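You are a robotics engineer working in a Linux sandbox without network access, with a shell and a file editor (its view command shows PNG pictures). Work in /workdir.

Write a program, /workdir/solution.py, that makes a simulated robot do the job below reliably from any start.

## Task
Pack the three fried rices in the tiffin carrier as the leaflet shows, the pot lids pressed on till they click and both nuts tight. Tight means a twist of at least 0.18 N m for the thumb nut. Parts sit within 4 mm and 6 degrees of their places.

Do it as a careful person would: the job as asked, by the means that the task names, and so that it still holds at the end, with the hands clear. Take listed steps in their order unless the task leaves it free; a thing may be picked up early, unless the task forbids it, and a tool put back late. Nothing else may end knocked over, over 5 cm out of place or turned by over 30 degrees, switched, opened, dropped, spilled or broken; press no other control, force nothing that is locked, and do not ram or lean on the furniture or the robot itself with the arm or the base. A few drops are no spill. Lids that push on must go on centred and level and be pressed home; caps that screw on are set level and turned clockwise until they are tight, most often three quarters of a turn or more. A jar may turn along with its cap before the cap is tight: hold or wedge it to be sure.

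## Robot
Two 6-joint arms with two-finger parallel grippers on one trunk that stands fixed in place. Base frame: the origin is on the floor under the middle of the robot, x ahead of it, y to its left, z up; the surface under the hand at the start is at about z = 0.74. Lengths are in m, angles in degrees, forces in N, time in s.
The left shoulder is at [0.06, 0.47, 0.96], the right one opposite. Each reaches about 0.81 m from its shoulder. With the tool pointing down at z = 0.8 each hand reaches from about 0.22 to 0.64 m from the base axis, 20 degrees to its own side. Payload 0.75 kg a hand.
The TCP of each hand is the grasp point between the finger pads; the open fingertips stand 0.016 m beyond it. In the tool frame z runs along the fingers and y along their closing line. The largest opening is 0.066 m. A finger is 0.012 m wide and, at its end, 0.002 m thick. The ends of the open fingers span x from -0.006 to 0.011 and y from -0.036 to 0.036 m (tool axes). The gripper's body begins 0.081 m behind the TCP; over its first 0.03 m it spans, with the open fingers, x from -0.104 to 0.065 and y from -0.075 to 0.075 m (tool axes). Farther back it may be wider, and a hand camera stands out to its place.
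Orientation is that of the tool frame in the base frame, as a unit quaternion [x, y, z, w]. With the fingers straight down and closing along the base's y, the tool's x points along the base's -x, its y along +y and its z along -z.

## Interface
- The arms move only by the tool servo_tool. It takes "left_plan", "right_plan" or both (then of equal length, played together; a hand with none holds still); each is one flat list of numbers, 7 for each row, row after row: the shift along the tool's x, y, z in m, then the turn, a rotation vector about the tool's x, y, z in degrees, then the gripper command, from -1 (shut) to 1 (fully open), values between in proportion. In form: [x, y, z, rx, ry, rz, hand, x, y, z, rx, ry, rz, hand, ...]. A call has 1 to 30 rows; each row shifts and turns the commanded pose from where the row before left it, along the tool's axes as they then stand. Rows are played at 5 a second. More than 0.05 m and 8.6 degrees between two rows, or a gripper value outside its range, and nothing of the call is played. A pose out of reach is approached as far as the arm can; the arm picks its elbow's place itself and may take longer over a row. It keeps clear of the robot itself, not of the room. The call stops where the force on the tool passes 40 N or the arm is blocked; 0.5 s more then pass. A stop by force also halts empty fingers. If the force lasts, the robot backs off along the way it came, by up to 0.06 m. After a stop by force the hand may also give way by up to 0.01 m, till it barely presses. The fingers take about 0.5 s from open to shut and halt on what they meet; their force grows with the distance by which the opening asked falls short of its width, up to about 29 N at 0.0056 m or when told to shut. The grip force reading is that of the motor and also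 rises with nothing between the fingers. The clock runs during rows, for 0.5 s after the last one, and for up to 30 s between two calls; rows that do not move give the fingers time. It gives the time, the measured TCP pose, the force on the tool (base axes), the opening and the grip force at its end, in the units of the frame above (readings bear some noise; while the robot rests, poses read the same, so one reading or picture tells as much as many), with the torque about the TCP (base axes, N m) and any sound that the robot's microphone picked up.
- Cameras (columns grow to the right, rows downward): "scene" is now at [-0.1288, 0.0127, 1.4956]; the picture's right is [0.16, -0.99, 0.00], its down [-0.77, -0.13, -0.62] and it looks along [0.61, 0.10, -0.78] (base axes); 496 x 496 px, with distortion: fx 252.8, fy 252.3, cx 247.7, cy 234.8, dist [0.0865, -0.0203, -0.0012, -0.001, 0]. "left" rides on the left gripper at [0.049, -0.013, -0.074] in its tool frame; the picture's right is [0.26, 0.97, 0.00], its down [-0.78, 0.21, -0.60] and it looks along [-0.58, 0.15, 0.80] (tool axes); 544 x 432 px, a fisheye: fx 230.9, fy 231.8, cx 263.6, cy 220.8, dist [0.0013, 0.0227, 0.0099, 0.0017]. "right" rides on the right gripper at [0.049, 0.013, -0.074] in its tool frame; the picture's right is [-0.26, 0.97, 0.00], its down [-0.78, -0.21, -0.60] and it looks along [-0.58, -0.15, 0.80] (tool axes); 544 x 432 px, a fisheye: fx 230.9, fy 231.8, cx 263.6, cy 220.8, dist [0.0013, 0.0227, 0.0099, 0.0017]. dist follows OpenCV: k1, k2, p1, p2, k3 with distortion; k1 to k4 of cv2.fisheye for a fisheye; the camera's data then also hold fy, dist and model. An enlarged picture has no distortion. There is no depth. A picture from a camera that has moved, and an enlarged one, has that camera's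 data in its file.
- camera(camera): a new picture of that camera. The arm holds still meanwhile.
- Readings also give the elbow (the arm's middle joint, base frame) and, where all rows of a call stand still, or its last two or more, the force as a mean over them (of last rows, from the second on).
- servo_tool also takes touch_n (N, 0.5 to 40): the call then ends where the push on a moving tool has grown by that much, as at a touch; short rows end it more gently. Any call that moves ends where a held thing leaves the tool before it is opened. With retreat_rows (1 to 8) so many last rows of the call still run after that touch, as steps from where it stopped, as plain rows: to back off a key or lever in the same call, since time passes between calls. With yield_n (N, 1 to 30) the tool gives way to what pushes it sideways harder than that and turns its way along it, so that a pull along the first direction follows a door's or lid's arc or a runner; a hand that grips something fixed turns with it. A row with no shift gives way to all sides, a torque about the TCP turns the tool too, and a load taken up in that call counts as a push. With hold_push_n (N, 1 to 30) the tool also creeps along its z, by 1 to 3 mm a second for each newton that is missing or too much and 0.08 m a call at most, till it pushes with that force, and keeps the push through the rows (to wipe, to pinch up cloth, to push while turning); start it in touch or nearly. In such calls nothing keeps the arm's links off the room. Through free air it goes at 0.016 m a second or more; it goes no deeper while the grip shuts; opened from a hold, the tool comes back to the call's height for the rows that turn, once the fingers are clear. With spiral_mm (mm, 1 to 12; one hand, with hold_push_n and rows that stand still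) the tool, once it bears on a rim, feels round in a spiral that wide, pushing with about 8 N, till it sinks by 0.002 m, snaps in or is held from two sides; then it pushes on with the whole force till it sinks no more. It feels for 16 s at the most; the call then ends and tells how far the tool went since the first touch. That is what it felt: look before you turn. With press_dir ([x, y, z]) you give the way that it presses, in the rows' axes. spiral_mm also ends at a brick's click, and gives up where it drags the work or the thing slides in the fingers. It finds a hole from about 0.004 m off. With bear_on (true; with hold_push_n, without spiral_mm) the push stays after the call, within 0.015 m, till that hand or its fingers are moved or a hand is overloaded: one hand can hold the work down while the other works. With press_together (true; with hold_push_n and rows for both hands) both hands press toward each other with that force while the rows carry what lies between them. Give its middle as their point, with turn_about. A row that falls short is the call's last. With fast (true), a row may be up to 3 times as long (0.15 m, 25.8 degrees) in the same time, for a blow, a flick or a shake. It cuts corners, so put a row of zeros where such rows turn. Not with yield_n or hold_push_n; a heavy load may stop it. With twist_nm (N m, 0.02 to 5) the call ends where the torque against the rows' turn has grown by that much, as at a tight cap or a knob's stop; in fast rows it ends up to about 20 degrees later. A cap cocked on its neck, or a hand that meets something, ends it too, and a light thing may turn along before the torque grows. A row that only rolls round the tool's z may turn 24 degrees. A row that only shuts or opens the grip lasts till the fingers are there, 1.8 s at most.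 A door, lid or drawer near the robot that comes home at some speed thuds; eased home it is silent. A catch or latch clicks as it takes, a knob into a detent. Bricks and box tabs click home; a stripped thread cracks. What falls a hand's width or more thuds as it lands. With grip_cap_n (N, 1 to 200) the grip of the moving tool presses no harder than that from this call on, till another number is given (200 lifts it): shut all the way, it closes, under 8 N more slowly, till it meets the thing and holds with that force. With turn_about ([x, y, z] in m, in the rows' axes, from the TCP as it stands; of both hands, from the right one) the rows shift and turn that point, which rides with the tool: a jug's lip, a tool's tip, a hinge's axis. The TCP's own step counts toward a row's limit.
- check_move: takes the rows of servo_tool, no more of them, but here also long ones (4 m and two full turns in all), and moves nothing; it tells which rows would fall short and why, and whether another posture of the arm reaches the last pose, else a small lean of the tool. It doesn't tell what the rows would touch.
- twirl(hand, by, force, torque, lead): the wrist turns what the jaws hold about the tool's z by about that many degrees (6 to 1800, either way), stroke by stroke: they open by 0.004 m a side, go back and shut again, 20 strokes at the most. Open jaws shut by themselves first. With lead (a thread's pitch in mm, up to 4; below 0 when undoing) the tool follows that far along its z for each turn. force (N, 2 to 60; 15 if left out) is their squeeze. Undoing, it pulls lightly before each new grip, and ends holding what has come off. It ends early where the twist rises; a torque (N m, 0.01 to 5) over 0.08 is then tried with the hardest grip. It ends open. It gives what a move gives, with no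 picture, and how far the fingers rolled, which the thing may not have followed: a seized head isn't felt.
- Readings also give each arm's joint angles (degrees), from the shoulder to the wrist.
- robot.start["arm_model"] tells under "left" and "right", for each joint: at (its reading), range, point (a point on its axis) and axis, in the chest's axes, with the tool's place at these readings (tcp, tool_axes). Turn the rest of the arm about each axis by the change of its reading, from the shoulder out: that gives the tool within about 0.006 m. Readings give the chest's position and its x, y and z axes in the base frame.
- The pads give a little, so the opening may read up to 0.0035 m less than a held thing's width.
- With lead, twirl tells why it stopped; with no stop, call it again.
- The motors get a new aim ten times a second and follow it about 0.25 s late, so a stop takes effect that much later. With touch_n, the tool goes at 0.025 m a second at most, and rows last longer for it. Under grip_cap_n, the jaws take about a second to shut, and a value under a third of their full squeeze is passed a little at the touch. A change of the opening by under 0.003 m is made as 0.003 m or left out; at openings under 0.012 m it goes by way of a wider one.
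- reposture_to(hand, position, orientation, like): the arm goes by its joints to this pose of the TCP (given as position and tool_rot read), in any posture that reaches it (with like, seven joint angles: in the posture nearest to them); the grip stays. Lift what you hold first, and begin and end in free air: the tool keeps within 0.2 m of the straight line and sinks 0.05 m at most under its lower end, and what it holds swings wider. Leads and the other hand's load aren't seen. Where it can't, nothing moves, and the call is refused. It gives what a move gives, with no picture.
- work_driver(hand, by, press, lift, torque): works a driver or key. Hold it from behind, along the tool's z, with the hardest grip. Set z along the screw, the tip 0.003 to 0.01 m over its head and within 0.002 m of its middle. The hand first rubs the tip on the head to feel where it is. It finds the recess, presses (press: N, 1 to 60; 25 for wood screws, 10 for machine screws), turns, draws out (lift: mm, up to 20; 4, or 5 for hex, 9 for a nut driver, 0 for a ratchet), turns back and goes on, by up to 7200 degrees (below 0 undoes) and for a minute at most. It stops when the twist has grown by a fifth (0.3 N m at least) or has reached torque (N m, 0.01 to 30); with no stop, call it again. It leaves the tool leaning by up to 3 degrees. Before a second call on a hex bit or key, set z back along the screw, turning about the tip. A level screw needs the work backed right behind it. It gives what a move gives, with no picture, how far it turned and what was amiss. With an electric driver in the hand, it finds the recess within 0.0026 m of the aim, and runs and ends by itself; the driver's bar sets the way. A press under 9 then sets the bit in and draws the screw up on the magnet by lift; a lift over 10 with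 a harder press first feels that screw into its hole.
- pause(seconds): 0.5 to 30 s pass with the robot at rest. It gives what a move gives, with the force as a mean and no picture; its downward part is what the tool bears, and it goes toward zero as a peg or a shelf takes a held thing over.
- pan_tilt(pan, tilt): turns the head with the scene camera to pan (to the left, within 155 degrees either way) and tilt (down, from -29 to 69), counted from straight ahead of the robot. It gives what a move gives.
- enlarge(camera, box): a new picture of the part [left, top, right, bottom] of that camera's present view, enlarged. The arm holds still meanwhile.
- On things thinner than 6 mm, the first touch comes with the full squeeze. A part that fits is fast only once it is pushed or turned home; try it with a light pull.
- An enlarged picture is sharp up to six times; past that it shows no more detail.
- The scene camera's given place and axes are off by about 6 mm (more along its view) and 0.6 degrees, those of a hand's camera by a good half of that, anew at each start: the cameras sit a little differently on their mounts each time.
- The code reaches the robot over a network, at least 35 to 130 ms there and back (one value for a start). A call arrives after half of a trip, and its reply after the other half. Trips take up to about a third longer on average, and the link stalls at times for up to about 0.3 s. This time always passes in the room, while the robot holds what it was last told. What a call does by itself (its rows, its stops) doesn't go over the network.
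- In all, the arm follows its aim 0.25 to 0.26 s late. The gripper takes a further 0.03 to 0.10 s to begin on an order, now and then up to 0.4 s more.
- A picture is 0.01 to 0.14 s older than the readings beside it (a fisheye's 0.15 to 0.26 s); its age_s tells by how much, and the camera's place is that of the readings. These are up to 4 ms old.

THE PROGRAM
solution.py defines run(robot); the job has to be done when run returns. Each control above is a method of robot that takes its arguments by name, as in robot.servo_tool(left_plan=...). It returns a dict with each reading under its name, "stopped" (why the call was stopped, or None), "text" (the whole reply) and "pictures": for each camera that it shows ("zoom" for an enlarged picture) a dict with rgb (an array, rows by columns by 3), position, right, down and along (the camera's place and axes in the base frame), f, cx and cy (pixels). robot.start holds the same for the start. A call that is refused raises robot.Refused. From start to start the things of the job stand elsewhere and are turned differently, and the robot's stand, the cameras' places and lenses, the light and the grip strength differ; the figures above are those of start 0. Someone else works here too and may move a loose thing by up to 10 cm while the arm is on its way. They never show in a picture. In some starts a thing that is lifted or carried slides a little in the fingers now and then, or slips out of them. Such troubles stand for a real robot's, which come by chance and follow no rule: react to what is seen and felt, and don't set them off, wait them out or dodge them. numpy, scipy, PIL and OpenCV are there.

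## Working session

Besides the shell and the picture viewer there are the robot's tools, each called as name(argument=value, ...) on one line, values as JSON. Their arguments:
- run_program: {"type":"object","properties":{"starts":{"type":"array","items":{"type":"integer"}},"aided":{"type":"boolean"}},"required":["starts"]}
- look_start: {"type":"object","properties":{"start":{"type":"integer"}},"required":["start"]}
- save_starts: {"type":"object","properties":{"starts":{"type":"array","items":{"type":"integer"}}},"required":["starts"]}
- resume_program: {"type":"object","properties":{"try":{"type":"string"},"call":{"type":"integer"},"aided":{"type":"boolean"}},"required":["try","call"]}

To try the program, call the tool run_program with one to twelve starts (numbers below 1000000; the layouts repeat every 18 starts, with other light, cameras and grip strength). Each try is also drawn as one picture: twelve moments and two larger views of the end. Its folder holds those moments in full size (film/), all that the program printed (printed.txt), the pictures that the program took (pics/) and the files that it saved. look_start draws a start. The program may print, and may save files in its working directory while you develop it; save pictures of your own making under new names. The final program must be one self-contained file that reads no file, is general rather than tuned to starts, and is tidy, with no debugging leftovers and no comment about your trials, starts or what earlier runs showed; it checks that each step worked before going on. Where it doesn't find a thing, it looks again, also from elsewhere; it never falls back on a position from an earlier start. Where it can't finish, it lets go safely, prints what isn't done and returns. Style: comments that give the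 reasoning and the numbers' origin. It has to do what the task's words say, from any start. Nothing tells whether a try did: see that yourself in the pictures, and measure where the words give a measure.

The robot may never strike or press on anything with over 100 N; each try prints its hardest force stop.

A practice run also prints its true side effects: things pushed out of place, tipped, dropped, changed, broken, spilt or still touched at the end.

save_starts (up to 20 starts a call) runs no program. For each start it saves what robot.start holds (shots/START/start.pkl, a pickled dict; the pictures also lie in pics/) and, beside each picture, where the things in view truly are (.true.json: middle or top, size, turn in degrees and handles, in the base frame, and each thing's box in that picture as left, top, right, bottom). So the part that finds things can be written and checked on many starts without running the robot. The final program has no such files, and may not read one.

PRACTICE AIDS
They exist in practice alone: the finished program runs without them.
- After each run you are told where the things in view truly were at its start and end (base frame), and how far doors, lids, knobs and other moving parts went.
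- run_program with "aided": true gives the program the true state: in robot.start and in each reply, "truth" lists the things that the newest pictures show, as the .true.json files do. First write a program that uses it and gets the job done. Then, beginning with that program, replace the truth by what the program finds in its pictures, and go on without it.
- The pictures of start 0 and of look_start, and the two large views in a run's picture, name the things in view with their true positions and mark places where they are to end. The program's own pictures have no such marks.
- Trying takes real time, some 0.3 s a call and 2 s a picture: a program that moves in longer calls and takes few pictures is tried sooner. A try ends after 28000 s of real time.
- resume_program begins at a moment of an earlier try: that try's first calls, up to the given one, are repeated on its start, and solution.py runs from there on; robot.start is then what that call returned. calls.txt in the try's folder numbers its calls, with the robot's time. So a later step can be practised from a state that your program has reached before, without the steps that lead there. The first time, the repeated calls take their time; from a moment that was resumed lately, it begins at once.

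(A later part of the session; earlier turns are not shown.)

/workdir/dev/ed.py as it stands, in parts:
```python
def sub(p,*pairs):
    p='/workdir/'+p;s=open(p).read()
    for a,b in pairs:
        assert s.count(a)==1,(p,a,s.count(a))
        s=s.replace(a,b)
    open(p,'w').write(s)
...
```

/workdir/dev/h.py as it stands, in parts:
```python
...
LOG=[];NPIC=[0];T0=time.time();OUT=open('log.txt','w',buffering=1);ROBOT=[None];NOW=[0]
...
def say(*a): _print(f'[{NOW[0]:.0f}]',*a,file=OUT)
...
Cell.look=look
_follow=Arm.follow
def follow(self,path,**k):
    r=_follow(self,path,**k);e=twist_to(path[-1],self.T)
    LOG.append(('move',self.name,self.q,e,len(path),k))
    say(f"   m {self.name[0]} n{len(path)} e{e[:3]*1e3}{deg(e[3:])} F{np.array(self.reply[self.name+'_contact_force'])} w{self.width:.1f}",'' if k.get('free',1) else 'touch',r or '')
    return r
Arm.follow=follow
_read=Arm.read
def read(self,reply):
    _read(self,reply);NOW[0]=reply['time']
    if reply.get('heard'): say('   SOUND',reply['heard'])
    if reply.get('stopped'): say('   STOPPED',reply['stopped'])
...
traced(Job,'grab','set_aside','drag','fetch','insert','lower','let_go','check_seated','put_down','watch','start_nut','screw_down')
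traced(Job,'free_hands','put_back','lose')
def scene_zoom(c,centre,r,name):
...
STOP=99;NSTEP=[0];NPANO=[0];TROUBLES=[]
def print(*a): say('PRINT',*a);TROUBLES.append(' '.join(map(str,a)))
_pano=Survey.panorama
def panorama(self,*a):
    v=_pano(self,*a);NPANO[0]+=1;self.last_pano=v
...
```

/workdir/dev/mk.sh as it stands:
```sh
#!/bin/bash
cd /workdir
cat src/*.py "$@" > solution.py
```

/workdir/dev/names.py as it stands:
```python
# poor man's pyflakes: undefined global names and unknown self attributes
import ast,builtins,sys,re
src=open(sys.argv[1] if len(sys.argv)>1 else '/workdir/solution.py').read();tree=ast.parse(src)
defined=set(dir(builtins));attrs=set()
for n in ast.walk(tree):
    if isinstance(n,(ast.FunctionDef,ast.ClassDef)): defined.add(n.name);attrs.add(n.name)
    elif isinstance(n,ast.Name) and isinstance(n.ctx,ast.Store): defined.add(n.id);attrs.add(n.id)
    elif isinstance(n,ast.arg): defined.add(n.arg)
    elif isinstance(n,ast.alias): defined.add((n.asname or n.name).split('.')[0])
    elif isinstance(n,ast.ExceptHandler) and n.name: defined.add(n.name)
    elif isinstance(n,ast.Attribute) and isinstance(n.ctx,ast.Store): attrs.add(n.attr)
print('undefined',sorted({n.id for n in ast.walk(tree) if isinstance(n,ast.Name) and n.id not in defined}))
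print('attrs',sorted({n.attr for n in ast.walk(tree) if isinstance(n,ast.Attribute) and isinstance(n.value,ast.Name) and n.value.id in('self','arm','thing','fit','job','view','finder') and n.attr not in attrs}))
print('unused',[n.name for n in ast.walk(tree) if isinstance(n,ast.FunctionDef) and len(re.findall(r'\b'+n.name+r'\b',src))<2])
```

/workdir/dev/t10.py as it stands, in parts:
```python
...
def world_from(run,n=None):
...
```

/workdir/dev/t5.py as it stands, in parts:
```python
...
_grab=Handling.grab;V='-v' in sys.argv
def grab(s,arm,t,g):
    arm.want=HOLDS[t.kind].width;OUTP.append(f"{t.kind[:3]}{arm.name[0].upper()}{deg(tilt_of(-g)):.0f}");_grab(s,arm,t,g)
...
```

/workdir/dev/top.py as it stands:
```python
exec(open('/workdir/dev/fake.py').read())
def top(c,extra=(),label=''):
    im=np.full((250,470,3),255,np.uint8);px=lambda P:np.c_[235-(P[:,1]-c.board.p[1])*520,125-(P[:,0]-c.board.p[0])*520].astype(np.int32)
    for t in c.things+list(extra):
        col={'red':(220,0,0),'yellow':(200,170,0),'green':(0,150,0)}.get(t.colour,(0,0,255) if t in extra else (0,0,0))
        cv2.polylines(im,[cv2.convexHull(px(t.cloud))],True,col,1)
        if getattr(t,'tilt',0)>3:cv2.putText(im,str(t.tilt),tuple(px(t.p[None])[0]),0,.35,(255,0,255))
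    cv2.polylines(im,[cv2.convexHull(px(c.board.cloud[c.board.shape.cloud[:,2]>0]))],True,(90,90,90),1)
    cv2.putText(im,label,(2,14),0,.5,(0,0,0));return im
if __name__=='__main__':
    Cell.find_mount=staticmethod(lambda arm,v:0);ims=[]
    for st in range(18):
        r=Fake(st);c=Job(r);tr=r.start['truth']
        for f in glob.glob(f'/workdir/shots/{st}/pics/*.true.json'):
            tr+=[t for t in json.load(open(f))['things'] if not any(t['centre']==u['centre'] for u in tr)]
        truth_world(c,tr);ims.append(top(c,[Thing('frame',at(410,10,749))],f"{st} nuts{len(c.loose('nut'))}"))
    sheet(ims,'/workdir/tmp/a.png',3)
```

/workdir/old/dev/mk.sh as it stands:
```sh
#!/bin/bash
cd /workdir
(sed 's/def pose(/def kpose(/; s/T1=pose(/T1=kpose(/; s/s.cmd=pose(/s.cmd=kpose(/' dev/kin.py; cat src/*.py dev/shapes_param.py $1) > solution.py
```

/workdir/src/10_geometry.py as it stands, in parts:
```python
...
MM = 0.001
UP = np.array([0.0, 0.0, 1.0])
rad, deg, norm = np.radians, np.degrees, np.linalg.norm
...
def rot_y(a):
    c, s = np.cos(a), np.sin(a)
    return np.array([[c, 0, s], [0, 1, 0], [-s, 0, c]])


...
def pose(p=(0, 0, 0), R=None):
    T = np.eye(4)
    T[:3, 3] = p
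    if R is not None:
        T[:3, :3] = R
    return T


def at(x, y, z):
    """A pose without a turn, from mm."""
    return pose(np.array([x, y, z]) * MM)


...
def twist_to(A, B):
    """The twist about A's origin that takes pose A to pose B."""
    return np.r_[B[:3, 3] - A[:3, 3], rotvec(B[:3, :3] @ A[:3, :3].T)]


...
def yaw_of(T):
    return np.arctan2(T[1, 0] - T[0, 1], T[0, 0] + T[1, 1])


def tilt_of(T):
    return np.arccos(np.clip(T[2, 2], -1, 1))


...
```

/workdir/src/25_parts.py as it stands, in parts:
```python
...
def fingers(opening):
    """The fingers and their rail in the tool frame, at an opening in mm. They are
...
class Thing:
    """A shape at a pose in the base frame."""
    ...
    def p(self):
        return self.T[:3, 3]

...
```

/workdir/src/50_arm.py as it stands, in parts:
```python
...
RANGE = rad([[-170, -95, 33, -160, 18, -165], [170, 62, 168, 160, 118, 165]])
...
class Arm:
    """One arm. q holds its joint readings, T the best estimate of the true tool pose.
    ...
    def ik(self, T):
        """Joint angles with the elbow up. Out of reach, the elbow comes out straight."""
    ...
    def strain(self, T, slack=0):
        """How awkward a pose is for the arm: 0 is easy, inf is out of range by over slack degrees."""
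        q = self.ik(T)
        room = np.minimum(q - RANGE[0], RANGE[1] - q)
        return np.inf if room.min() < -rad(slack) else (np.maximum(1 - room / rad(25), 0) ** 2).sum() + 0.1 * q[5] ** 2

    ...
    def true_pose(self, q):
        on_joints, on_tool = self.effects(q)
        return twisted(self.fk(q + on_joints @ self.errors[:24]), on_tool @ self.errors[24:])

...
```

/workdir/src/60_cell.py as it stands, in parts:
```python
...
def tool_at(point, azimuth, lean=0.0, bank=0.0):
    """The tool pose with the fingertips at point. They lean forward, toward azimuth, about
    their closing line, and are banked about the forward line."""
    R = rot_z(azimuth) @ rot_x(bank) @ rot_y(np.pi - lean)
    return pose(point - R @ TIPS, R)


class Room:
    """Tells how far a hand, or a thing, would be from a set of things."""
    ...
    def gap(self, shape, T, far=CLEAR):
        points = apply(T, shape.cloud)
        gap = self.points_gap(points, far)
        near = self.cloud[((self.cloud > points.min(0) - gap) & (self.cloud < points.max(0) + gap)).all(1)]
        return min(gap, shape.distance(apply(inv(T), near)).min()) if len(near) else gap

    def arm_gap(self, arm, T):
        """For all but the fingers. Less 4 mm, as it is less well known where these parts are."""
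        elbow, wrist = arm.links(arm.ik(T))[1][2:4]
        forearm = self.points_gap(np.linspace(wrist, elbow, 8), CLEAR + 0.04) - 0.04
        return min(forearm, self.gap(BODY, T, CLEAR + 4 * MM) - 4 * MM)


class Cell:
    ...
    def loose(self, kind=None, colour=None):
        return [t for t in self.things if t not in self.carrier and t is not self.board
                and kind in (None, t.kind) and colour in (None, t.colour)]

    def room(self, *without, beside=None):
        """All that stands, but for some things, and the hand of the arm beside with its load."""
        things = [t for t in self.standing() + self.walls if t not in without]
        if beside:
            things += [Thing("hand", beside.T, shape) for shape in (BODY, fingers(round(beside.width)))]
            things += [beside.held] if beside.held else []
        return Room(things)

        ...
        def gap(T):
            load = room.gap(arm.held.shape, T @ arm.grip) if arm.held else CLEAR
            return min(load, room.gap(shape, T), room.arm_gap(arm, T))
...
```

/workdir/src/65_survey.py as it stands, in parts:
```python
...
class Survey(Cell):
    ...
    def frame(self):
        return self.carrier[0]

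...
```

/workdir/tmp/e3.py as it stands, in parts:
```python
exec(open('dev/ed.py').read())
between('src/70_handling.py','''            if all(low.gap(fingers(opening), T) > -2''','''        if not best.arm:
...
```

```bash
cd /workdir; cat dev/t5.py dev/t10.py dev/t11.py dev/lg.sh dev/fake.py; cat src/65_survey.py
```

```text
exec(open('/workdir/dev/fake.py').read())
np.set_printoptions(precision=0,suppress=True,linewidth=170)
from collections import defaultdict
class F1:
    support=defaultdict(lambda:1);seen={};share=staticmethod(lambda *a:1)
Cell.look=lambda s,*a,**k:F1
Cell.close_up=lambda *a:None
Cell.find_mount=staticmethod(lambda arm,v:setattr(arm,'mount',inv(arm.fk(arm.q))@v.T))
_grab=Handling.grab;V='-v' in sys.argv
def grab(s,arm,t,g):
    arm.want=HOLDS[t.kind].width;OUTP.append(f"{t.kind[:3]}{arm.name[0].upper()}{deg(tilt_of(-g)):.0f}");_grab(s,arm,t,g)
Handling.grab=grab
_read=Arm.read
def read(s,r):
    _read(s,r);s.snaps+=1
    if s.opening==0: s.width=getattr(s,'want',0)
Arm.read=read
Job.check_seated=lambda s,arm,t,seat,**k:setattr(t,'T',s.frame.T@seat)
Job.screw_down=lambda s,arm,t,seat:(arm.line(s.over_rod(seat)),arm.line(raised(arm.T,.035)))
_drag=Job.drag
def drag(s,g): OUTP.append(f"S{g[:2,3]*1e3}");_drag(s,g)
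Job.drag=drag
_watch=Job.watch
def watch(s,*a):
    r=_watch(s,*a)
    if r is None: OUTP.append('!nowatch')
    return r
Job.watch=watch
for st in [int(a) for a in sys.argv[1:] if a!='-v']:
    r=Fake(st);t0=time.time();c=Job(r);OUTP=[]
    for a in c.arms:c.park(a)
    truth_world(c,r.start['truth'])
    steps=[(c.bring_frame_near,)]
    for k,col in enumerate(('red','yellow','green')): steps+=[(c.pack_tier,col),(c.pack_pot,col),(c.pack_cap,)]
    steps+=[(c.pack_lid,),(c.pack_handle,)]+[(c.pack_nut,1),(c.pack_nut,-1)][:len(c.loose('nut'))]+[(c.stow,'stick',30),(c.stow,'stick',8),(c.stow,'paddle',-26)]
    for f,*a in steps:
        c.bound=None
        try:f(*a)
        except (Trouble,IndexError) as e:
            OUTP.append(f"!!{f.__name__}:{e}!!")
            if V: import traceback;traceback.print_exc()
            for arm in c.arms:
                if arm.held: arm.held.T=pose([2,2,2]);c.carrier.append(arm.held);arm.held=None
                arm.line(raised(arm.T,.05))
    print(st,f'{time.time()-t0:.0f}s t{r.t:.0f}',*OUTP,flush=True)
"""plan offline from the map of a run: t10.py run look"""
src=open('/workdir/dev/t5.py').read();exec(src[:src.index('for st in [int')]);_t=open('/workdir/dev/top.py').read();exec(_t[_t.index('def top'):_t.index('if __name__')])
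OUTP=[]
def world_from(run,n=None):
    L={l[-1]:l for l in pickle.load(open(f'/workdir/runs/{run.replace("_","_start")}/log.pkl','rb')) if l[0]=='look'};l=L[n or max(L)]
    c=Job(Fake(0))
    for a in c.arms:c.park(a)
    c.things=[Thing(k,T,colour=col) for k,col,T,*_ in l[8]];c.missing=[]
    c.set_board([t for t in c.things if t.kind=='board'][0]);c.carrier=[t for t in c.things if t.kind=='frame']
    c.carrier+=[t for t in c.things if t.kind!='frame' and norm(t.p[:2]-c.frame.p[:2])<.09 and t.p[2]>.7515]
    for t in c.things: t.level=tilt_of(t.T)<rad(3)
    return c
_fs=Handling.find_spot
def fs(s,t,*a,**k):
    t0=time.time();r=_fs(s,t,*a,**k);print(t,t.p[:2]*1e3,r and (r[0].arm.name,round(r[0].cost,1),r[1][:2,3]*1e3),f'{time.time()-t0:.0f}s',end='; ',flush=True);return r
Handling.find_spot=fs
_pc=Job.plan_clearing
def pc(s,g,*a):
    print('\n',g[:2,3]*1e3,*a,end=': ');return _pc(s,g,*a)
Job.plan_clearing=pc
if __name__=='__main__':
    c=world_from(sys.argv[1]);cv2.imwrite('/workdir/tmp/a.png',cv2.resize(top(c)[...,::-1],None,fx=1.5,fy=1.5));c.bring_frame_near()
__name__='x';exec(open('/workdir/dev/t10.py').read())
_tr=Cell.travel
def tr(s,arm,T,*a):
    print('  travel',arm.name,T[:3,3]*1e3,'q',deg(arm.ik(T)),'z',T[:3,2]*100,'y',T[:3,1]*100,flush=True);_tr(s,arm,T,*a)
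Cell.travel=tr
for run,nutT in(('014_147',None),('014_59',pose([.630,-.298,.7477],rot_y(rad(56))))):
    c=world_from(run)
    if nutT is not None:
        c.things.append(Thing('nut',nutT));c.frame.T=at(410,10,749);c.things=[t for t in c.things if t.kind in('frame','board','nut','stick','paddle')]
    nut=max(c.loose('nut'),key=lambda t:t.p[0]);t0=time.time()
    try: c.turn_up(nut);print(run,'->',nut.p*1e3,deg(tilt_of(nut.T)),time.time()-t0)
    except Trouble as e: print(e,time.time()-t0)
#!/bin/bash
# lg.sh run_start step [m]
f=/workdir/runs/$(echo $1 | sed 's/_/_start/')/log.txt
awk -v s="$2" '/STEP /{on=($3==s)} on' $f | { if [ -z "$3" ]; then grep -v '    m [lr] '; else cat; fi; } | sed -e 's/  */ /g' -e 's/\[ /[/g' -e 's/ \]/]/g' | cut -c1-${W:-200}
"""offline stand-in for planning tests: no pictures, perfect arm"""
exec(open('/workdir/dev/env.py').read())
class Fake:
    class Refused(Exception):pass
    def __init__(s,st):
        s.start=pickle.load(open(f'/workdir/shots/{st}/start.pkl','rb'));s.r=dict(s.start);s.t=0
        s.start['truth']=json.load(open(glob.glob(f'/workdir/shots/{st}/pics/*scene.true.json')[0]))['things']
        for f in glob.glob(f'/workdir/shots/{st}/pics/*.true.json'):
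            s.start['truth']+=[t for t in json.load(open(f))['things'] if not any(t['centre']==u['centre'] for u in s.start['truth'])]
        if st%18==3: s.start['truth'].append(dict(name='thumb nut',centre=[.587,-.35,.75],tilt=50,yaw=0,foot_top_z=[.74,.76]))
        s.T={h:pose(s.r[h+'_position'],Rotation.from_quat(s.r[h+'_tool_rot']).as_matrix()) for h in('left','right')}
    def servo_tool(s,**k):
        for h in s.T:
            if h+'_plan' in k:
                rows=np.reshape(k[h+'_plan'],(-1,7));s.t+=.2*len(rows)+.5
                for r in rows:
                    assert norm(r[:3])<=.05 and norm(r[3:6])<=8.6,r
                    s.T[h]=s.T[h]@pose(r[:3],rot(rad(r[3:6])))
                s.r[h+'_position']=s.T[h][:3,3];s.r[h+'_tool_rot']=Rotation.from_matrix(s.T[h][:3,:3]).as_quat();s.r[h+'_width']=(r[6]+1)*.033
        s.r['time']=s.t;s.r['stopped']=None;s.r['text']='';return dict(s.r)
_h=open('/workdir/dev/h.py').read();exec(_h[_h.index('KIND='):_h.index('LOG=[]')]);exec(_h[_h.index('def scene_zoom'):_h.index('def scene_zoom')])
# ---------------------------------------------------------------- the map
TIERS = {"red": 4, "yellow": 50, "green": 96}      # from the bottom up, as in the leaflet, with their heights in mm
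# The big things come first, since they hide the small ones.
PARTS = ([("frame", None)] + [("tier", c) for c in TIERS] + [("lid", None), ("handle", None)] + [("stick", None)] * 2
         + [("paddle", None)] + [("pot", c) for c in TIERS] + [("cap", None)] * 3 + [("nut", None)] * 2)
RACK = {"stick": [(135, -255), (135, -305)], "paddle": [(133, -355)]}      # its holes, in the board's axes


class Survey(Cell):
    def __init__(self, robot):
        super().__init__(robot)
        self.missing = [Thing(kind, pose(), colour=colour) for kind, colour in PARTS]
        self.fresh = False      # whether the map was surveyed during the present step
        self.bound = None       # a thing on its way into the carrier, its seat, and how high over it it may hang

    @property
    def frame(self):
        return self.carrier[0]

    def panorama(self):
        """The head camera's view of all that the arms can reach, blended from enlarged pictures."""
        head, f = self.head, 1250.0     # about their own focal length: a pixel is 0.8 mm on the board
        corners = np.array([[x, y, z] for x, z in ((0.19, 0.74), (0.74, 0.74), (0.68, 0.94)) for y in (-0.43, 0.69)])
        uv, local = head.project(corners).clip(2, head.width - 3), apply(inv(head.T), corners)
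        origin, end = (extreme(local[:, :2] / local[:, 2:], 0) * f for extreme in (np.min, np.max))
        total = np.zeros((*(end - origin).astype(int)[::-1], 4), np.float32)
        for u, v in product(*(np.linspace(a, b, 2 + int((b - a) / 88)).astype(int).tolist() for a, b in zip(uv.min(0), uv.max(0) - 100))):
            tile = View(self.robot.enlarge(camera="scene", box=[u, v, u + 100, v + 100])["pictures"]["zoom"])
            # Each has its own exposure, so they fade into each other.
            weight = np.outer(*(np.bartlett(n + 2)[1:-1] for n in (tile.height, tile.width)))[..., None]
            layers = np.dstack([tile.rgb * weight, weight]).astype(np.float32)
            total += cv2.warpAffine(layers, np.c_[np.diag(f / tile.f), -origin - tile.centre * f / tile.f], total.shape[1::-1])
        cx, cy = PIXEL_ORIGIN - origin
        axes = dict(zip(("right", "down", "along", "position"), head.T[:3].T))
        return View(dict(rgb=cv2.convertScaleAbs(total[..., :3] / np.maximum(total[..., 3:], 1e-9)), f=f, cx=cx, cy=cy, **axes))

    def survey(self, unseen=None):
        """Bring the map up to date from the head camera. What that does not show, the hands look for."""
        for arm in self.arms:
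            self.park(arm)
        first = self.board is None
        if first:
            self.robot.pan_tilt(pan=0, tilt=50)
            self.head = View(self.robot.camera(camera="scene")["pictures"]["scene"])
        view = self.panorama()
        if first:
            board = find_board(view)
            if board is None:
                raise Trouble("the board is not seen")
            self.set_board(board)
            self.things.append(board)
        finder = Finder(view, self.board.T)
        self.check_map(finder, unseen)
        self.seek(finder)
        if not self.carrier:
            raise Trouble("the frame is not seen")
        if first:
            freedoms = [Freedom([t], t.p, spread((1, 1, 0), (0, 0, 1))) for t in self.things]
            Fit([view], self.things, freedoms + [Freedom([view], view.T[:3, 3], spread(3, 0.2))]).refine()
            self.head.T = view.T
            self.set_board(self.board)
        for arm in self.arms:
            self.calibrate(arm)
        self.seek_by_hand()
        self.fresh = True

    def others(self, thing):
        return [t for t in self.things + self.walls[:1] if t is not thing]

    def lose(self, thing):
        self.things.remove(thing)
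        self.missing.append(thing)
        self.missing.sort(key=lambda t: PARTS.index((t.kind, t.colour)))

    def check_map(self, finder, unseen):
        """Things that are gone from their places count as missing. Those that the head
        cannot see are left in the map, unless a hand has looked for them in vain."""
        if self.carrier:
            freedom = Freedom(self.carrier, self.frame.p, spread((10, 10, 0), (0, 0, 7)))
            if Fit([finder.view], self.carrier, [freedom], self.things).search(3000).refine().score < SURE:
                if len(self.carrier) > 1:
                    raise Trouble("the carrier is not seen")
                self.lose(self.carrier.pop())
        for thing in [t for t in self.loose() if t in self.standing()]:
            before, shown = thing.T, in_sight(finder.view.T[:3, 3], thing.cloud + 3 * MM * UP, self.others(thing)).mean()
            if thing is unseen or finder.settle(thing, self.others(thing), 2, 2) < 0.85 * SURE and shown > 0.6:
                self.lose(thing)
            thing.T = before

    def rests_in_holes(self, thing):
        """Where a thing can be apart from the board: in the rack, or at or over its seat."""
        near = np.array(list(product(np.arange(-6, 7, 3), repeat=2))) * MM
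        for hole in RACK.get(thing.kind, ()):
            yield np.eye(3), 0, np.array([hole]) * MM
        if self.bound and self.bound[0] is thing:
            seat = inv(self.board.T) @ self.frame.T @ self.bound[1]
            tilts = [rot(rad(7) * heading(a)) for a in rad([0, 90, 180, 270])]
            for R, rise in product([np.eye(3)] + tilts, np.arange(0, self.bound[2], 4 * MM)):
                yield R @ seat[:3, :3], seat[2, 3] + rise, seat[:2, 3] + near
            if thing.kind in SMALL:     # it may have dropped on what is packed already
                top = self.carrier[-1 if thing.kind == "pot" else -2]
                places = apply(inv(self.board.T), top.p)[:2] + np.array(list(product(np.arange(-50, 51, 3), repeat=2))) * MM
                yield np.eye(3), top.p[2] - BOARD_TOP + (26 if top.kind == "tier" else 10) * MM, places

    def seek(self, finder, camera=None):
        """Look for the missing things. With the view of a hand's camera, a small thing's
        likeliest place is enlarged, since the wide picture does not show how it lies."""
        for thing in list(self.missing):
            others = self.others(thing)
            for rests in (list(self.rests_in_holes(thing)), list(finder.rests(thing, others))):
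                sure = finder.find(thing, others, rests)
                zoom = camera and thing.kind in SMALL and sure > SURE / 2 and self.close_up(camera, finder.view, thing.middle, 0.04)
                if zoom:
                    sure = Finder(zoom, self.board.T, finder.view).find(thing, others, rests)
                if sure > SURE:
                    self.missing.remove(thing)
                    self.things.append(thing)
                    self.carrier += [thing] * (thing.kind == "frame")
                    break

    def calibrate(self, arm):
        """Two looks at the board from well above all that stands on it teach an arm where it truly is."""
        side, middle = np.sign(arm.shoulder[1]), self.board.p
        views = [([middle[0] - 0.03, middle[1] + side * 0.3, 0.985], 20, 0), ([middle[0] - 0.05, side * 0.17, 0.985], 45, 20)]
        for point, azimuth, lean in views if not arm.calibrated else ():
            self.travel(arm, tool_at(np.array(point), -side * rad(azimuth), rad(lean)))
            if self.look(arm).score < SURE:
                arm.forget(1)
                raise Trouble(f"the {arm.name} hand's camera does not show the board as expected")
        arm.calibrated = True

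    def seek_by_hand(self):
        """Look from close by at the places that the head cannot see, and then at the others."""
        spots = apply(self.board.T, [[x, y, 0.008] for x, y in product(*(np.arange(-h, h, 0.015) for h in BOARD_HALF + 0.04))])
        spots = spots[in_sight(np.array([*self.board.p[:2], 20]), spots, self.things + self.walls)]
        worth = np.where(in_sight(self.head.T[:3, 3], spots, self.things), 0.02, 1)
        for _ in range(8 if self.missing else 0):
            options, room = [], self.room()
            for arm, x, y, z, azimuth in product(self.arms, np.arange(0.3, 0.7, 0.07), np.arange(-0.55, 0.66, 0.08),
                                                 (0.87, 0.97), rad(np.arange(-120, 121, 40))):
                T = tool_at(np.array([x, y, z]), azimuth)
                if arm.strain(T) < 1.5 and min(room.gap(fingers(66), T), room.arm_gap(arm, T)) > 0.8 * CLEAR:
                    camera = T @ arm.mount
                    local = apply(inv(camera), spots)
                    seen = (norm(local, axis=1) < 0.33) & (unit(local)[:, 2] > 0.65)
                    seen[seen] = in_sight(camera[:3, 3], spots[seen], self.things + [Thing("hand", T, fingers(66))])
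                    options.append((worth[seen].sum(), arm, T, seen))
            _, arm, T, seen = max(options, key=lambda o: o[0])
            worth[seen] *= 0.2
            self.travel(arm, T, 66)
            view = self.look(arm).views[0]
            view.screens = [Thing("hand", arm.T, fingers(66))]
            self.seek(Finder(view, self.board.T), arm.name)
            if not self.missing:
                return
```

```bash
cd /workdir; cat dev/ed.py; cat dev/env.py; python - <<'E'
exec(open('dev/ed.py').read())
sub('dev/t5.py',("def grab(s,arm,t,g):","def grab(s,arm,t,g,*a):"),("_grab(s,arm,t,g)","_grab(s,arm,t,g,*a)"))
sub('dev/h.py',("""_follow=Arm.follow
def follow(self,path,**k):
    r=_follow(self,path,**k);e=twist_to(path[-1],self.T)
    LOG.append(('move',self.name,self.q,e,len(path),k))
    say(f"   m {self.name[0]} n{len(path)} e{e[:3]*1e3}{deg(e[3:])} F{np.array(self.reply[self.name+'_contact_force'])} w{self.width:.1f}",'' if k.get('free',1) else 'touch',r or '')
    return r
Arm.follow=follow""","""_drive=Arm.drive
def drive(self,qs,free=True,**k):
    r=_drive(self,qs,free,**k);e=twist_to(self.true_pose(qs[-1]),self.T)
    say(f"   m {self.name[0]} n{len(qs)} e{e[:3]*1e3}{deg(e[3:])} F{np.array(self.reply[self.name+'_contact_force'])} w{self.width:.1f}",'' if free else 'touch',r or '')
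    return r
Arm.drive=drive"""),("'free_hands','put_back','lose')","'free_hands','put_back','lose','turn_up')"),
("def print(*a): say('PRINT',*a);TROUBLES.append(' '.join(map(str,a)))","""def print(*a):
    say('PRINT',*a);TROUBLES.append(' '.join(map(str,a)))
    if len(TROUBLES)>2 and len(set(TROUBLES[-3:]))==1 and (' no ' in TROUBLES[-1] or 'reach' in TROUBLES[-1].split(':')[-1]): raise KeyError('dev stop')"""))
E
timeout 500 python dev/t11.py; python dev/names.py
```

```text
def sub(p,*pairs):
    p='/workdir/'+p;s=open(p).read()
    for a,b in pairs:
        assert s.count(a)==1,(p,a,s.count(a))
        s=s.replace(a,b)
    open(p,'w').write(s)
def between(p,a,b,new):
    p='/workdir/'+p;s=open(p).read();i=s.index(a);j=s.index(b,i) if b else len(s);open(p,'w').write(s[:i]+new+s[j:])
import glob as _g
for _f in sorted(_g.glob('/workdir/src/*.py')): exec(compile(open(_f).read(),_f,'exec'))
exec(open('/workdir/dev/util.py').read())
  travel left [ 254.  550. 1056.] q [ 22. -29. 118.  -0.  91.  22.] z [   0.    0. -100.] y [  0. 100.   0.]
  travel right [ 254. -550. 1056.] q [-22. -29. 118.   0.  91. -22.] z [   0.    0. -100.] y [  0. 100.   0.]
  travel right [ 588. -366.  791.] q [ 0. 52. 66. 33. 70. -9.] z [ -5.  51. -86.] y [ 9. 86. 51.]
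  travel right [ 467. -353.  797.] q [  -3.   34.  107.   54.   57. -131.] z [ -0.  68. -73.] y [-100.    0.   -0.]
014_147 -> [ 467. -354.  753.] 40.99999999999997 3.5088887214660645
  travel left [ 254.  550. 1056.] q [ 22. -29. 118.  -0.  91.  22.] z [   0.    0. -100.] y [  0. 100.   0.]
  travel right [ 254. -550. 1056.] q [-22. -29. 118.   0.  91. -22.] z [   0.    0. -100.] y [  0. 100.   0.]
the nut lies where no hand can get at it 1.011976718902588
undefined []
attrs []
unused ['align', '__repr__', 'on_level']
```

```bash
cd /workdir; bash dev/mk.sh; python dev/names.py; cat dev/nl.py; python dev/nl.py | tail -30; cat > /tmp/a.py <<'E'
__name__='x';exec(open('/workdir/dev/t10.py').read())
c=world_from('014_59')
for t in c.things: print(t,t.p*1e3,deg(yaw_of(t.T)).round(),deg(tilt_of(t.T)).round())
E
python /tmp/a.py
```

```text
undefined []
attrs []
unused ['__repr__']
import re,sys
for s in sys.argv[1:]:
    print('==',s);on=False;line=''
    L=open(f'runs/{s.replace("_","_start")}/log.txt').read().split('\n')
    for l in L:
        l=re.sub(r' +',' ',l).replace('[ ','[').replace(' ]',']')
        b=l.split('] ',1)[1] if '] ' in l else l
        if b.startswith('START_NUT'): on=True;print(line);line='';print(l)
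        if not on: continue
        if b.startswith('TRIAL'): print(line);line=b[6:].replace(' ','')+': '
        elif b.startswith('NUT far'): line+=b[4:]
        elif b.startswith('NUT hover'): line+='h'+b.split('hover ')[1].split(' tilt')[0]+' '
        elif b.startswith('NUT '): line+=b.split(' ',2)[2].replace(' tilt ','t')+' '
        elif b.startswith('TEXT'):
            m=re.search(r"first touch[^:]*': (\[[^\]]*\])",b);line+=b.split(' ')[1]+'s '+b.split('hand): ')[1][:12]+' '+(m.group(1) if m else '')+' ' if 'hand): ' in b else b[:60]
        elif b.split(' ')[0] in('PRINT','SCREW_DOWN','TIGHTEN','SOUND') and 'no way' not in b: line+=' | '+b[:70]
    print(line)
board [456.  32. 749.] 0.0 0.0
frame [497.  33. 749.] 0.0 0.0
red tier [634. 338. 748.] 86.0 8.0
yellow tier [ 453. -268.  749.] 0.0 0.0
green tier [432. 334. 749.] 13.0 0.0
lid [ 357. -133.  749.] 0.0 0.0
handle [ 527. -117.  749.] 90.0 0.0
stick [ 594. -272.  749.] 0.0 0.0
stick [ 595. -223.  749.] 1.0 0.0
paddle [ 592. -322.  749.] -10.0 0.0
red pot [538. 165. 749.] -0.0 0.0
yellow pot [350. 137. 749.] 0.0 0.0
green pot [413. 166. 749.] 0.0 0.0
cap [287.  47. 740.] 0.0 0.0
cap [332. -19. 749.] 0.0 0.0
cap [354.  49. 749.] -0.0 0.0
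nut [ 317. -333.  749.] 0.0 0.0
```

```bash
cd /workdir; grep -h -B1 -A12 '"thumb nut"' shots/5/pics/*scene.true.json | tr -d ' \n' | cut -c1-900; echo; ls runs/014_start59/ | head -30; grep -n 'nut' runs/014_start59/log.txt | head; cat src/25_parts.py | sed -n 60,200p
```

```text
{"time_s":0.0,"things":[{"name":"redtier","centre":[0.636,0.334,0.773],"size":[0.178,0.12,0.05],"yaw":-4.0,"tilt":8,"foot_top_z":[0.734,0.811],"box":[159,220,188,248]},{"name":"redgarnishpot","centre":[0.536,0.162,0.766],"size":[0.036,0.036,0.034],"yaw":-43.0,"tilt":0,"foot_top_z":[0.749,0.783],"box":[209,249,218,261]},{"name":"yellowtier","centre":[0.449,-0.27,0.774],"size":[0.178,0.12,0.05],"yaw":-90.0,"tilt":0,"foot_top_z":[0.749,0.799],"box":[304,259,358,294]},{"name":"yellowgarnishpot","centre":[0.348,0.135,0.766],"size":[0.036,0.036,0.034],"yaw":-67.0,"tilt":0,"foot_top_z":[0.749,0.783],"box":[208,290,219,304]},{"name":"greentier","centre":[0.431,0.331,0.774],"size":[0.178,0.12,0.05],"yaw":-77.0,"tilt":0,"foot_top_z":[0.749,0.799],"box":[133,257,187,292]},{"name":"greengarnishpot","centre":[0.411,0.164,0.766],"size":[0.036,0.036,0.034],"yaw":-166.0,"tilt":0,"foot_top_z":[0.749,0.78

L001.jpg
L002.jpg
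L003.jpg
L004.jpg
L005.jpg
P1.jpg
P2.jpg
P3.jpg
P4.jpg
P5.jpg
P6.jpg
P7.jpg
calls.txt
end.jpg
film
film.png
log.pkl
log.txt
pano1.pkl
pano2.pkl
pano3.pkl
pano4.pkl
pano5.pkl
pano6.pkl
pano7.pkl
pics
printed.txt
solution.py
20:[13]    find nut 0.66 [ 317.3 -332.9  749. ] y0 t0
21:[13]    find nut 0.24 [395.9 175.5 754.3] y-68 t45
33:[81]    find nut 0.65 [ 629.2 -297.5  747.3] y-5 t54
34:[81]    find nut 0.46 [ 630.  -298.   747.7] y7 t56
64:[123] PRINT Not done: bringing the frame within reach, the red tier, the red pot, the red pot's lid, the yellow tier, the yellow pot, the yellow pot's lid, the green tier, the green pot, the green pot's lid, the carrier lid, the handle, the left nut, the right nut, the first chopstick, the second chopstick, the paddle
        s.sides(2.9, 172, 2.9, 186, at)                 # the threaded tip
        s.circle(1.9, 188, at)
        s.tube(2.9, 171, 187.5, at)
        s.line([82 + k * 9, -39, 70], [82 + k * 9, 39, 70])
        s.line([77, k * 43, 70], [87, k * 43, 70])
    s.line([73, -39, 4], [73, 39, 4])                   # the cutlery holder
    s.box((73, 91), (-43, 43), (0, 70))
    s.circle(4.2, 70, (82, 30))
    s.circle(4.2, 70, (82, 8))
    s.line([79.4, -32.6, 70], [84.6, -32.6, 70], [84.6, -19.4, 70], [79.4, -19.4, 70], [79.4, -32.6, 70])
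    return s


def make_handle():
    s = Shape()
    s.outline([(0, -78, 11), (0, 78, 11)], 3.8)
    s.box((-11, 11), (-84, 84), (0, 3.8))
    for k in BOTH:
        s.circle(3.2, 3.8, (0, k * ROD))
        s.line([-7, k * 42.4, 4], [-7, k * 42.4, 41], [7, k * 42.4, 41], [7, k * 42.4, 4])
        s.box((-7, 7), (k * 40, k * 42.4), (3.8, 41))
    s.box((-7.5, 7.5), (-40, 40), (29.5, 44.5))         # the grip
    return s


def make_nut():
    s = Shape(0.6)
    s.cylinder(13, 5.5, 14)
    s.circle(3.1, 14)
    s.cylinder(6.8, 0, 5.5)
    return s


def make_stick():
    s = Shape()
    s.sides(1.5, 0, 2.8, 30)
    s.sides(2.8, 30, 3.5, 180)
    s.circle(1.5, 0)
    s.circle(3.5, 168)                                  # the brass end
    s.circle(3.5, 180)
    s.tube(1.5, 0, 20)
    s.tube(2.4, 20, 90)
    s.tube(3, 90, 180)
    return s


def make_paddle():
    s = Shape()
    blade = np.array([[0, 17 * np.sin(a), 128 - 23 * np.cos(a)] for a in np.linspace(0.37, 2 * np.pi - 0.37, 20)])
    faces = [blade + [2 * k, 0, 0] for k in BOTH]
    for face, k in zip(faces, BOTH):
        s.line([2 * k, 6, 0], *face, [2 * k, -6, 0])
    s.box((-2, 2), (-6, 6), (0, 149))
    s.hull(np.vstack(faces))
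    return s


def make_board():
    """The board with its cutlery rack. The origin is the middle of its top."""
    s = Shape(3)
    s.line([-170, -410, 0], [170, -410, 0], [170, 410, 0], [-170, 410, 0], [-170, -410, 0])
    s.line([-170, -410, -8], [-170, 410, -8])
    s.box((-170, 170), (-410, 410), (-9, 0))
    corners = [(118, -375), (152, -375), (152, -235), (118, -235), (118, -375)]
    for z in (0, 45):
        s.line(*[[x, y, z] for x, y in corners])
    for x, y in corners[:4]:
        s.line([x, y, 0], [x, y, 45])
    s.box((118, 152), (-375, -235), (0, 45))
    return s


SHAPES = {"tier": make_tier(), "pot": make_pot(), "cap": make_cap(), "lid": make_lid(), "frame": make_frame(),
          "handle": make_handle(), "nut": make_nut(), "stick": make_stick(), "paddle": make_paddle(),
          "board": make_board()}

CUTLERY, SMALL = ("stick", "paddle"), ("pot", "cap", "nut")

TIPS = np.array([3.5, 0, 16]) * MM      # the middle of the fingertips in the tool frame


@lru_cache(None)
def fingers(opening):
    """The fingers and their rail in the tool frame, at an opening in mm. They are
    wedges, whose inner faces part by 6 degrees each behind the tips."""
    s = Shape(0.5)
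    for k in BOTH:
        def finger(*corners):
            return [[x, k * (opening / 2 + y), z] for x, y, z in corners]
        s.line(*finger((7.7, 0, 16), (-0.6, -0.1, 15.6)))
        s.line(*finger((-1.7, 0.06, 14), (-23.1, 6.08, -45)))
        s.line(*finger((8.7, 2.03, 16), (15.8, 18.05, -20)))
        s.line(*finger((1.6, 2.08, -4), (-13.3, 6.22, -45)))
        s.line(*finger((2.9, 2.15, -4), (8.3, 5.06, -32)))
        s.hull(finger((8, 0, 16), (-1, 0, 16), (8.7, 2, 16), (-1, 2, 16), (18, 5.6, -38), (19, 26, -38),
                      (-26, 7.5, -56), (-20, 26, -56), (18, 7.5, -56)))
        s.hull(finger(*[(x, y, z) for x, z in ((18, -38), (27, -45), (27, -53), (20, -60), (20, -81), (-26, -81), (-26, -56))
                        for y in ((16 - z) * 0.105, 27)]))
    s.box((-30, 26), (-75, 75), (-95, -81))
    return s


def make_body():
    """The rest of the hand in the tool frame."""
    s = Shape()
    s.box((-30, 30), (-75, 75), (-95, -81))             # the rail
    s.box((-45, 30), (-32, 32), (-215, -95))            # motor and wrist
    s.box((-110, -45), (-22, 22), (-140, -88))          # a mount on the far side
    s.box((30, 66), (-26, 26), (-105, -72))             # the hand camera
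    return s


BODY = make_body()


class Thing:
    """A shape at a pose in the base frame."""

    def __init__(self, kind, T, shape=None, colour=None):
        self.kind, self.T, self.colour = kind, T, colour
        self.shape = shape or SHAPES[kind]
        self.level = True       # known to stand flat, so that only its place and turn are in doubt

    def __repr__(self):
        return f"{self.colour} {self.kind}" if self.colour else self.kind

    @property
    def p(self):
        return self.T[:3, 3]

    @property
    def middle(self):
        return apply(self.T, self.shape.middle)

    @property
    def cloud(self):
        return apply(self.T, self.shape.cloud)
```

```bash
cd /workdir; cat > /tmp/a.py <<'E'
__name__='x';exec(open('/workdir/dev/t10.py').read())
np.set_printoptions(precision=0,suppress=True,linewidth=170)
c=world_from('014_59')
c.things.append(Thing('nut',pose([.630,-.298,.7477],rot_y(rad(56)))));c.frame.T=at(410,10,749);c.things=[t for t in c.things if t.kind in('frame','board','nut','stick','paddle')]
nut=max(c.loose('nut'),key=lambda t:t.p[0]);self=c
opening, floor = 34, [self.board, self.walls[0]]
near, low, options = self.room(nut, *floor), Room(floor), []
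arm=c.arms[1];res=[]
for turn, lean, skew, depth in product(rad(range(0, 360, 10)), rad(range(-180, 180, 8)), rad([0, -12, 12,-24,24]), (4, 1)):
    grasp = tool_at(UP * 9.75 * MM, turn, lean, skew) @ at(0, 0, depth)
    T=nut.T@grasp
    if T[2,2]<-.3 and arm.strain(T,12)<np.inf:
        way = [T @ at(0, 0, -back) for back in (0, 18, 36)]
        g=[min(f(T) for T in way)*1e3 for f in (lambda T:low.gap(fingers(opening),T),lambda T:low.arm_gap(arm,T),lambda T:near.gap(fingers(opening),T),lambda T:near.arm_gap(arm,T))]
        q=arm.ik(T);room=deg(np.minimum(q-RANGE[0],RANGE[1]-q).min())
        res.append((min(g[0]+2,g[1]-2,g[2]-2,g[3]-2,room+5),deg([turn,lean,skew]),depth,np.array(g),deg(q),T[:3,2]*100,T[:3,1]*100))
res.sort(key=lambda r:-r[0])
print(len(res))
for r in res[:14]: print(round(r[0],1),*r[1:])
E
python /tmp/a.py
```

```text
1644
0.7 [40. 68. 24.] 1 [-1. 19. 15.  7.] [  2.  65.  50.  50.  68. -17.] [  6.  71. -70.] [ 1. 70. 71.]
-1.4 [40. 68. 24.] 4 [-3. 16. 14.  5.] [  2.  66.  50.  50.  68. -17.] [  6.  71. -70.] [ 1. 70. 71.]
-2.2 [220. -68. -24.] 1 [-1. 20.  4. -0.] [  2.  64.  54.  51.  67. 161.] [  6.  71. -70.] [ -1. -70. -71.]
-2.4 [220. -68. -24.] 4 [-3. 19.  4. -0.] [  2.  64.  53.  51.  67. 161.] [  6.  71. -70.] [ -1. -70. -71.]
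-3.0 [50. 76. 24.] 1 [-3.  1.  7. -1.] [ -0.  65.  56.  62.  66. -30.] [ 12.  81. -58.] [-5. 59. 81.]
-3.1 [50. 76. 24.] 4 [-5. -1.  7. -1.] [  0.  66.  55.  62.  66. -30.] [ 12.  81. -58.] [-5. 59. 81.]
-3.8 [220. -60. -12.] 1 [ 0. 20.  2. -2.] [  3.  71.  35.  41.  80. 162.] [ -7.  64. -77.] [ 18. -75. -64.]
-4.2 [230. -68. -24.] 1 [-3.  4. 10.  6.] [ -0.  71.  43.  56.  77. 157.] [ -2.  81. -59.] [  5. -59. -81.]
-4.3 [220. -60. -12.] 4 [-2. 20.  2. -2.] [  4.  71.  35.  41.  79. 162.] [ -7.  64. -77.] [ 18. -75. -64.]
-4.4 [230. -68. -24.] 4 [-5.  2.  9.  5.] [  0.  71.  42.  56.  77. 157.] [ -2.  81. -59.] [  5. -59. -81.]
-4.8 [50. 68. 12.] 1 [-2. 11.  5. -3.] [  1.  71.  41.  52.  76. -30.] [ -0.  76. -65.] [-25.  63.  74.]
-5.0 [240. -68.  12.] 1 [-4.  7.  1. -3.] [  1.  69.  44.  52.  75. 122.] [ -1.  76. -65.] [ 65. -49. -59.]
-5.0 [ 60.  76. -12.] 1 [-5.  5. -0. -3.] [ -0.  66.  53.  61.  69. -66.] [ 10.  82. -57.] [-65.  49.  59.]
-5.1 [210. -60. -24.] 1 [ 1. 20. 13. -1.] [  4.  66.  45.  40.  72. 175.] [ -2.  61. -79.] [ -8. -79. -61.]
```

```bash
cd /workdir; python - <<'E'
import pickle
s=pickle.load(open('shots/5/start.pkl','rb'))
m=s['arm_model']['right']
for j in (m['joints'] if 'joints' in m else m): print(j)
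E
sed -n 1,141p src/40_finding.py
```

```text
at
range
point
axis
slides
tcp
tool_axes
# ---------------------------------------------------------------- finding things in a picture
BOARD_TOP = 0.749                   # the task's 0.74 and the board's 9 mm. The cameras are fitted to this level.
BOARD_HALF = np.array([170, 410]) * MM
SURE = 0.42                         # share of its edges that a thing must show. A wrong guess gets up to 0.35.
# Colours as log(red / green) and log(green / blue), less those of the board. Each runs between
# two ends, as the light changes; brass goes pale where it shines.
TINTS = {"red": [(0.27, -0.1), (0.6, 0.03)], "yellow": [(0.02, 0.5), (0.06, 0.95)], "green": [(-0.48, 0.08), (-0.3, 0.35)],
         "cap": [(-0.25, -0.32), (-0.17, -0.2)], "lid": [(-0.23, -0.25), (-0.15, -0.12)], "nut": [(-0.3, 0.02), (0.03, 0.75)]}
PAINT = {"tier": (60, 25), "pot": (18, 17), "cap": (12, 5), "lid": (40, 7), "nut": (8, 10)}   # a ring (r, z) that shows it
# The tilts (degrees) of a thing that hangs over the board's edge and bears on the table, 9 mm lower.
OVERHANG = {"nut": 16, "cap": 23, "pot": 20, "tier": 9}
# The tilts at which a thing can lie anywhere: a nut on rim and collar, on its rim, or on its head.
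LYING = {"nut": (48, 90, 180), "stick": (90,), "paddle": (90,)}


def all_round(values, normals):
    """The mean of values over an outline's points, but poorer where one direction has no
    share in it. A straight edge thus does not pass for a small round thing seen edge-on."""
    weights = (normals @ np.transpose([heading(a)[:2] for a in rad([0, 45, 90, 135])])) ** 4 + 0.02
    return (values.mean(-1) + (values @ weights / weights.sum(0)).min(-1)) / 2


def in_sight(eye, points, things):
    """Which points no thing hides from eye."""
    free = np.ones(len(points), bool)
    for thing in things:
        back = inv(thing.T)
        free[free] = ~thing.shape.hides(apply(back, points[free]), apply(back, eye), -2 * MM)
    return free


def tint(view, points):
    logs = np.log(sample(view.smooth, view.project(points)[None])[0])
    return np.median(logs[:, :2] - logs[:, 1:], 0)


class Finder:
    """Looks for things all over the board and the table round it, in one view."""

    def __init__(self, view, board_pose, wide=None):
        """The board's own tint is taken from the view, or from a wide one of the same camera."""
        self.view, self.board_pose, wide = view, board_pose, wide or view
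        wood = apply(board_pose, [[x, y, 0] for x, y in product(*np.linspace(-0.9, 0.9, 25) * BOARD_HALF[:, None])])
        wood = wood[wide.shows(wide.project(wood))]
        self.wood = tint(wide, wood) if len(wood) else np.zeros(2)

    def likeness(self, thing):
        """How well the thing's colour fits, from 0.4 to 1."""
        if thing.kind not in PAINT:
            return 1.0
        r, z = PAINT[thing.kind]
        ring = np.array([r * heading(a) + z * UP for a in np.linspace(0, 2 * np.pi, 40)]) * MM
        shown = ~thing.shape.hides(ring, apply(inv(thing.T), self.view.T[:3, 3]), 0.3 * MM)
        seen = tint(self.view, apply(thing.T, ring[shown] if shown.any() else ring)) - self.wood
        off = norm(np.linspace(*TINTS[thing.colour or thing.kind], 9) - seen, axis=1).min()
        return np.clip(1.3 - 3 * off, 0.4, 1)

    def sweep(self, thing, R, z, places):
        """Edge scores of a thing turned by R, with its origin at level z and its middle over each
        of places (board axes). Its outline is worked out once for each patch of 0.12 m."""
        view, scores = self.view, np.zeros(len(places))
        origins = apply(self.board_pose, np.c_[places - (R @ thing.shape.middle)[:2], np.full(len(places), z)])
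        patches = np.floor(places / 0.12) @ [1, 100] + np.where(view.shows(view.project(origins)), 0, np.nan)
        for patch in np.unique(patches[np.isfinite(patches)]):
            here = origins[patches == patch]
            thing.T = pose(here.mean(0), self.board_pose[:3, :3] @ R)
            fit, pixel = Fit([view], [thing], []), norm(thing.p - view.T[:3, 3]) / view.f[0]
            fit.pick(max(3, thing.shape.radius / pixel / 5), margin=-200)
            for (_, _, P, _), (_, _, _, normals, _) in zip(fit.picked, fit.linearise()):
                uv = view.project(apply(thing.T, P) + (here - thing.p)[:, None]).round().astype(int)
                maps = view.edge_maps(int(np.clip(min(thing.shape.radius / 4.5, 6 * MM) / pixel, 3, 9)) | 1)
                found = maps[edge_way(normals), uv[..., 1].clip(0, view.height - 1), uv[..., 0].clip(0, view.width - 1)]
                scores[patches == patch] = all_round(found * view.shows(uv) / 255, normals)
        return scores, origins

    def rests(self, thing, others):
        """The ways in which a thing can rest: its turn, its origin's level, and at which places."""
        kind, step = thing.kind, np.clip(thing.shape.radius / 5, 3 * MM, 5 * MM)
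        places = np.array(list(product(*(np.arange(-h, h, step) for h in BOARD_HALF + 0.11))))
        places = places[in_sight(self.view.T[:3, 3], apply(self.board_pose, np.c_[places, np.full(len(places), 8 * MM)]), others)]
        beyond, size, table = (np.abs(places) - BOARD_HALF).max(1), thing.shape.high[0], -9 * MM

        def rest(R, floor, allowed):
            return R, floor - (thing.shape.cloud @ R[2]).min(), places[allowed]

        upright = [rot_z(a) for a in rad(np.arange(0, {"frame": 360, "handle": 180}.get(kind, 1), 12))]
        lying = [rot_z(a) @ rot_y(rad(tilt)) for tilt in LYING.get(kind, ())
                 for a in rad(np.arange(0, 360 if tilt < 180 else 1, 6 if kind in CUTLERY else 30))]
        for R in upright * (kind not in CUTLERY) + lying:
            yield rest(R, 0, beyond < 5 * MM)
            yield rest(R, table, beyond > (0.85 if R[2, 2] == 1 else 0.2) * size)
        for axis, sign in product((0, 1), BOTH) if kind in OVERHANG else ():
            over, R = sign * places[:, axis] - BOARD_HALF[axis], rot(cross(UP, sign * np.eye(3)[axis]) * rad(OVERHANG[kind]))
            yield rest(R, table, (over > -6 * MM) & (over < size) & (beyond < size))

    def settle(self, thing, others, shift, turn):
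        """Fit a thing from where it is thought to be. Returns how sure that is, from 0 to 1."""
        for share in (1, 0.3):
            floor, tilt = thing.cloud[:, 2].min(), 0 if thing.level else 3
            freedom = Freedom([thing], thing.middle, share * spread((shift, shift, 0), (tilt, tilt, turn)))
            fit = Fit([self.view], [thing], [freedom], others, gap=3).search(600).refine()
            thing.T = raised(thing.T, floor - thing.cloud[:, 2].min())
        twin = any(t.kind in ("cap", "nut", "stick") and norm(t.middle - thing.middle) < 18 * MM for t in others)
        return 0 if twin or fit.seen[thing] < 12 else all_round(fit.hit, fit.normals) * self.likeness(thing)

    def find(self, thing, others, rests):
        """Put the thing where it fits best among the others. Returns how sure that is."""
        guesses = []
        for R, z, places in rests:
            scores, origins = self.sweep(thing, R, z, places)
            for _ in range(min(6, len(scores))):
                k = scores.argmax()
                thing.T = pose(origins[k], self.board_pose[:3, :3] @ R)
                guesses.append((scores[k] * self.likeness(thing), thing.T, 3 if len(places) > 1 else 0.5))
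                scores = np.where(norm(origins - origins[k], axis=1) < 0.015, -1, scores)
        results = [(0, thing.T)]
        for _, T, shift in sorted(guesses, key=lambda g: -g[0])[:10]:
            thing.T, thing.level = T, tilt_of(T) < rad(1)
            results.append((self.settle(thing, others, shift, 8) - 0.02 * (not thing.level), thing.T))
        sure, thing.T = max(results, key=lambda r: r[0])
        thing.level = tilt_of(thing.T) < rad(1)
        if thing.kind == "tier" and sure > 0:       # so far only its round body has counted
            body, turns = thing.T, []
            for yaw in rad(np.arange(0, 180, 5)):
                thing.T = body @ pose(R=rot_z(yaw))
                turns.append((Fit([self.view], [thing], [], others, gap=2).refine((1.5,)).near, thing.T))
            thing.T = max(turns, key=lambda t: t[0])[1]
            sure = self.settle(thing, others, 1.5, 3)
        return sure


def find_board(view):
    """The board's pose. The camera's height and tilt are corrected on its outline."""
    board, finder = Thing("board", pose()), Finder(view, pose([0.45, 0.05, BOARD_TOP]))
    places, guesses = np.array(list(product(np.arange(-0.15, 0.15, 0.005), repeat=2))), []
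    for R in [rot_z(a) for a in rad(np.arange(-12, 12.1, 1))]:
        scores, origins = finder.sweep(board, R, 0, places)
        guesses.append((scores.max(), pose(origins[scores.argmax()], R)))
    board.T = max(guesses, key=lambda g: g[0])[1]
    freedoms = [Freedom([board], board.p, spread((8, 8, 0), (0, 0, 1))), Freedom([view], view.T[:3, 3], spread(5, 0.4))]
    return board if Fit([view], [board], freedoms).search().refine().score > SURE else None
```

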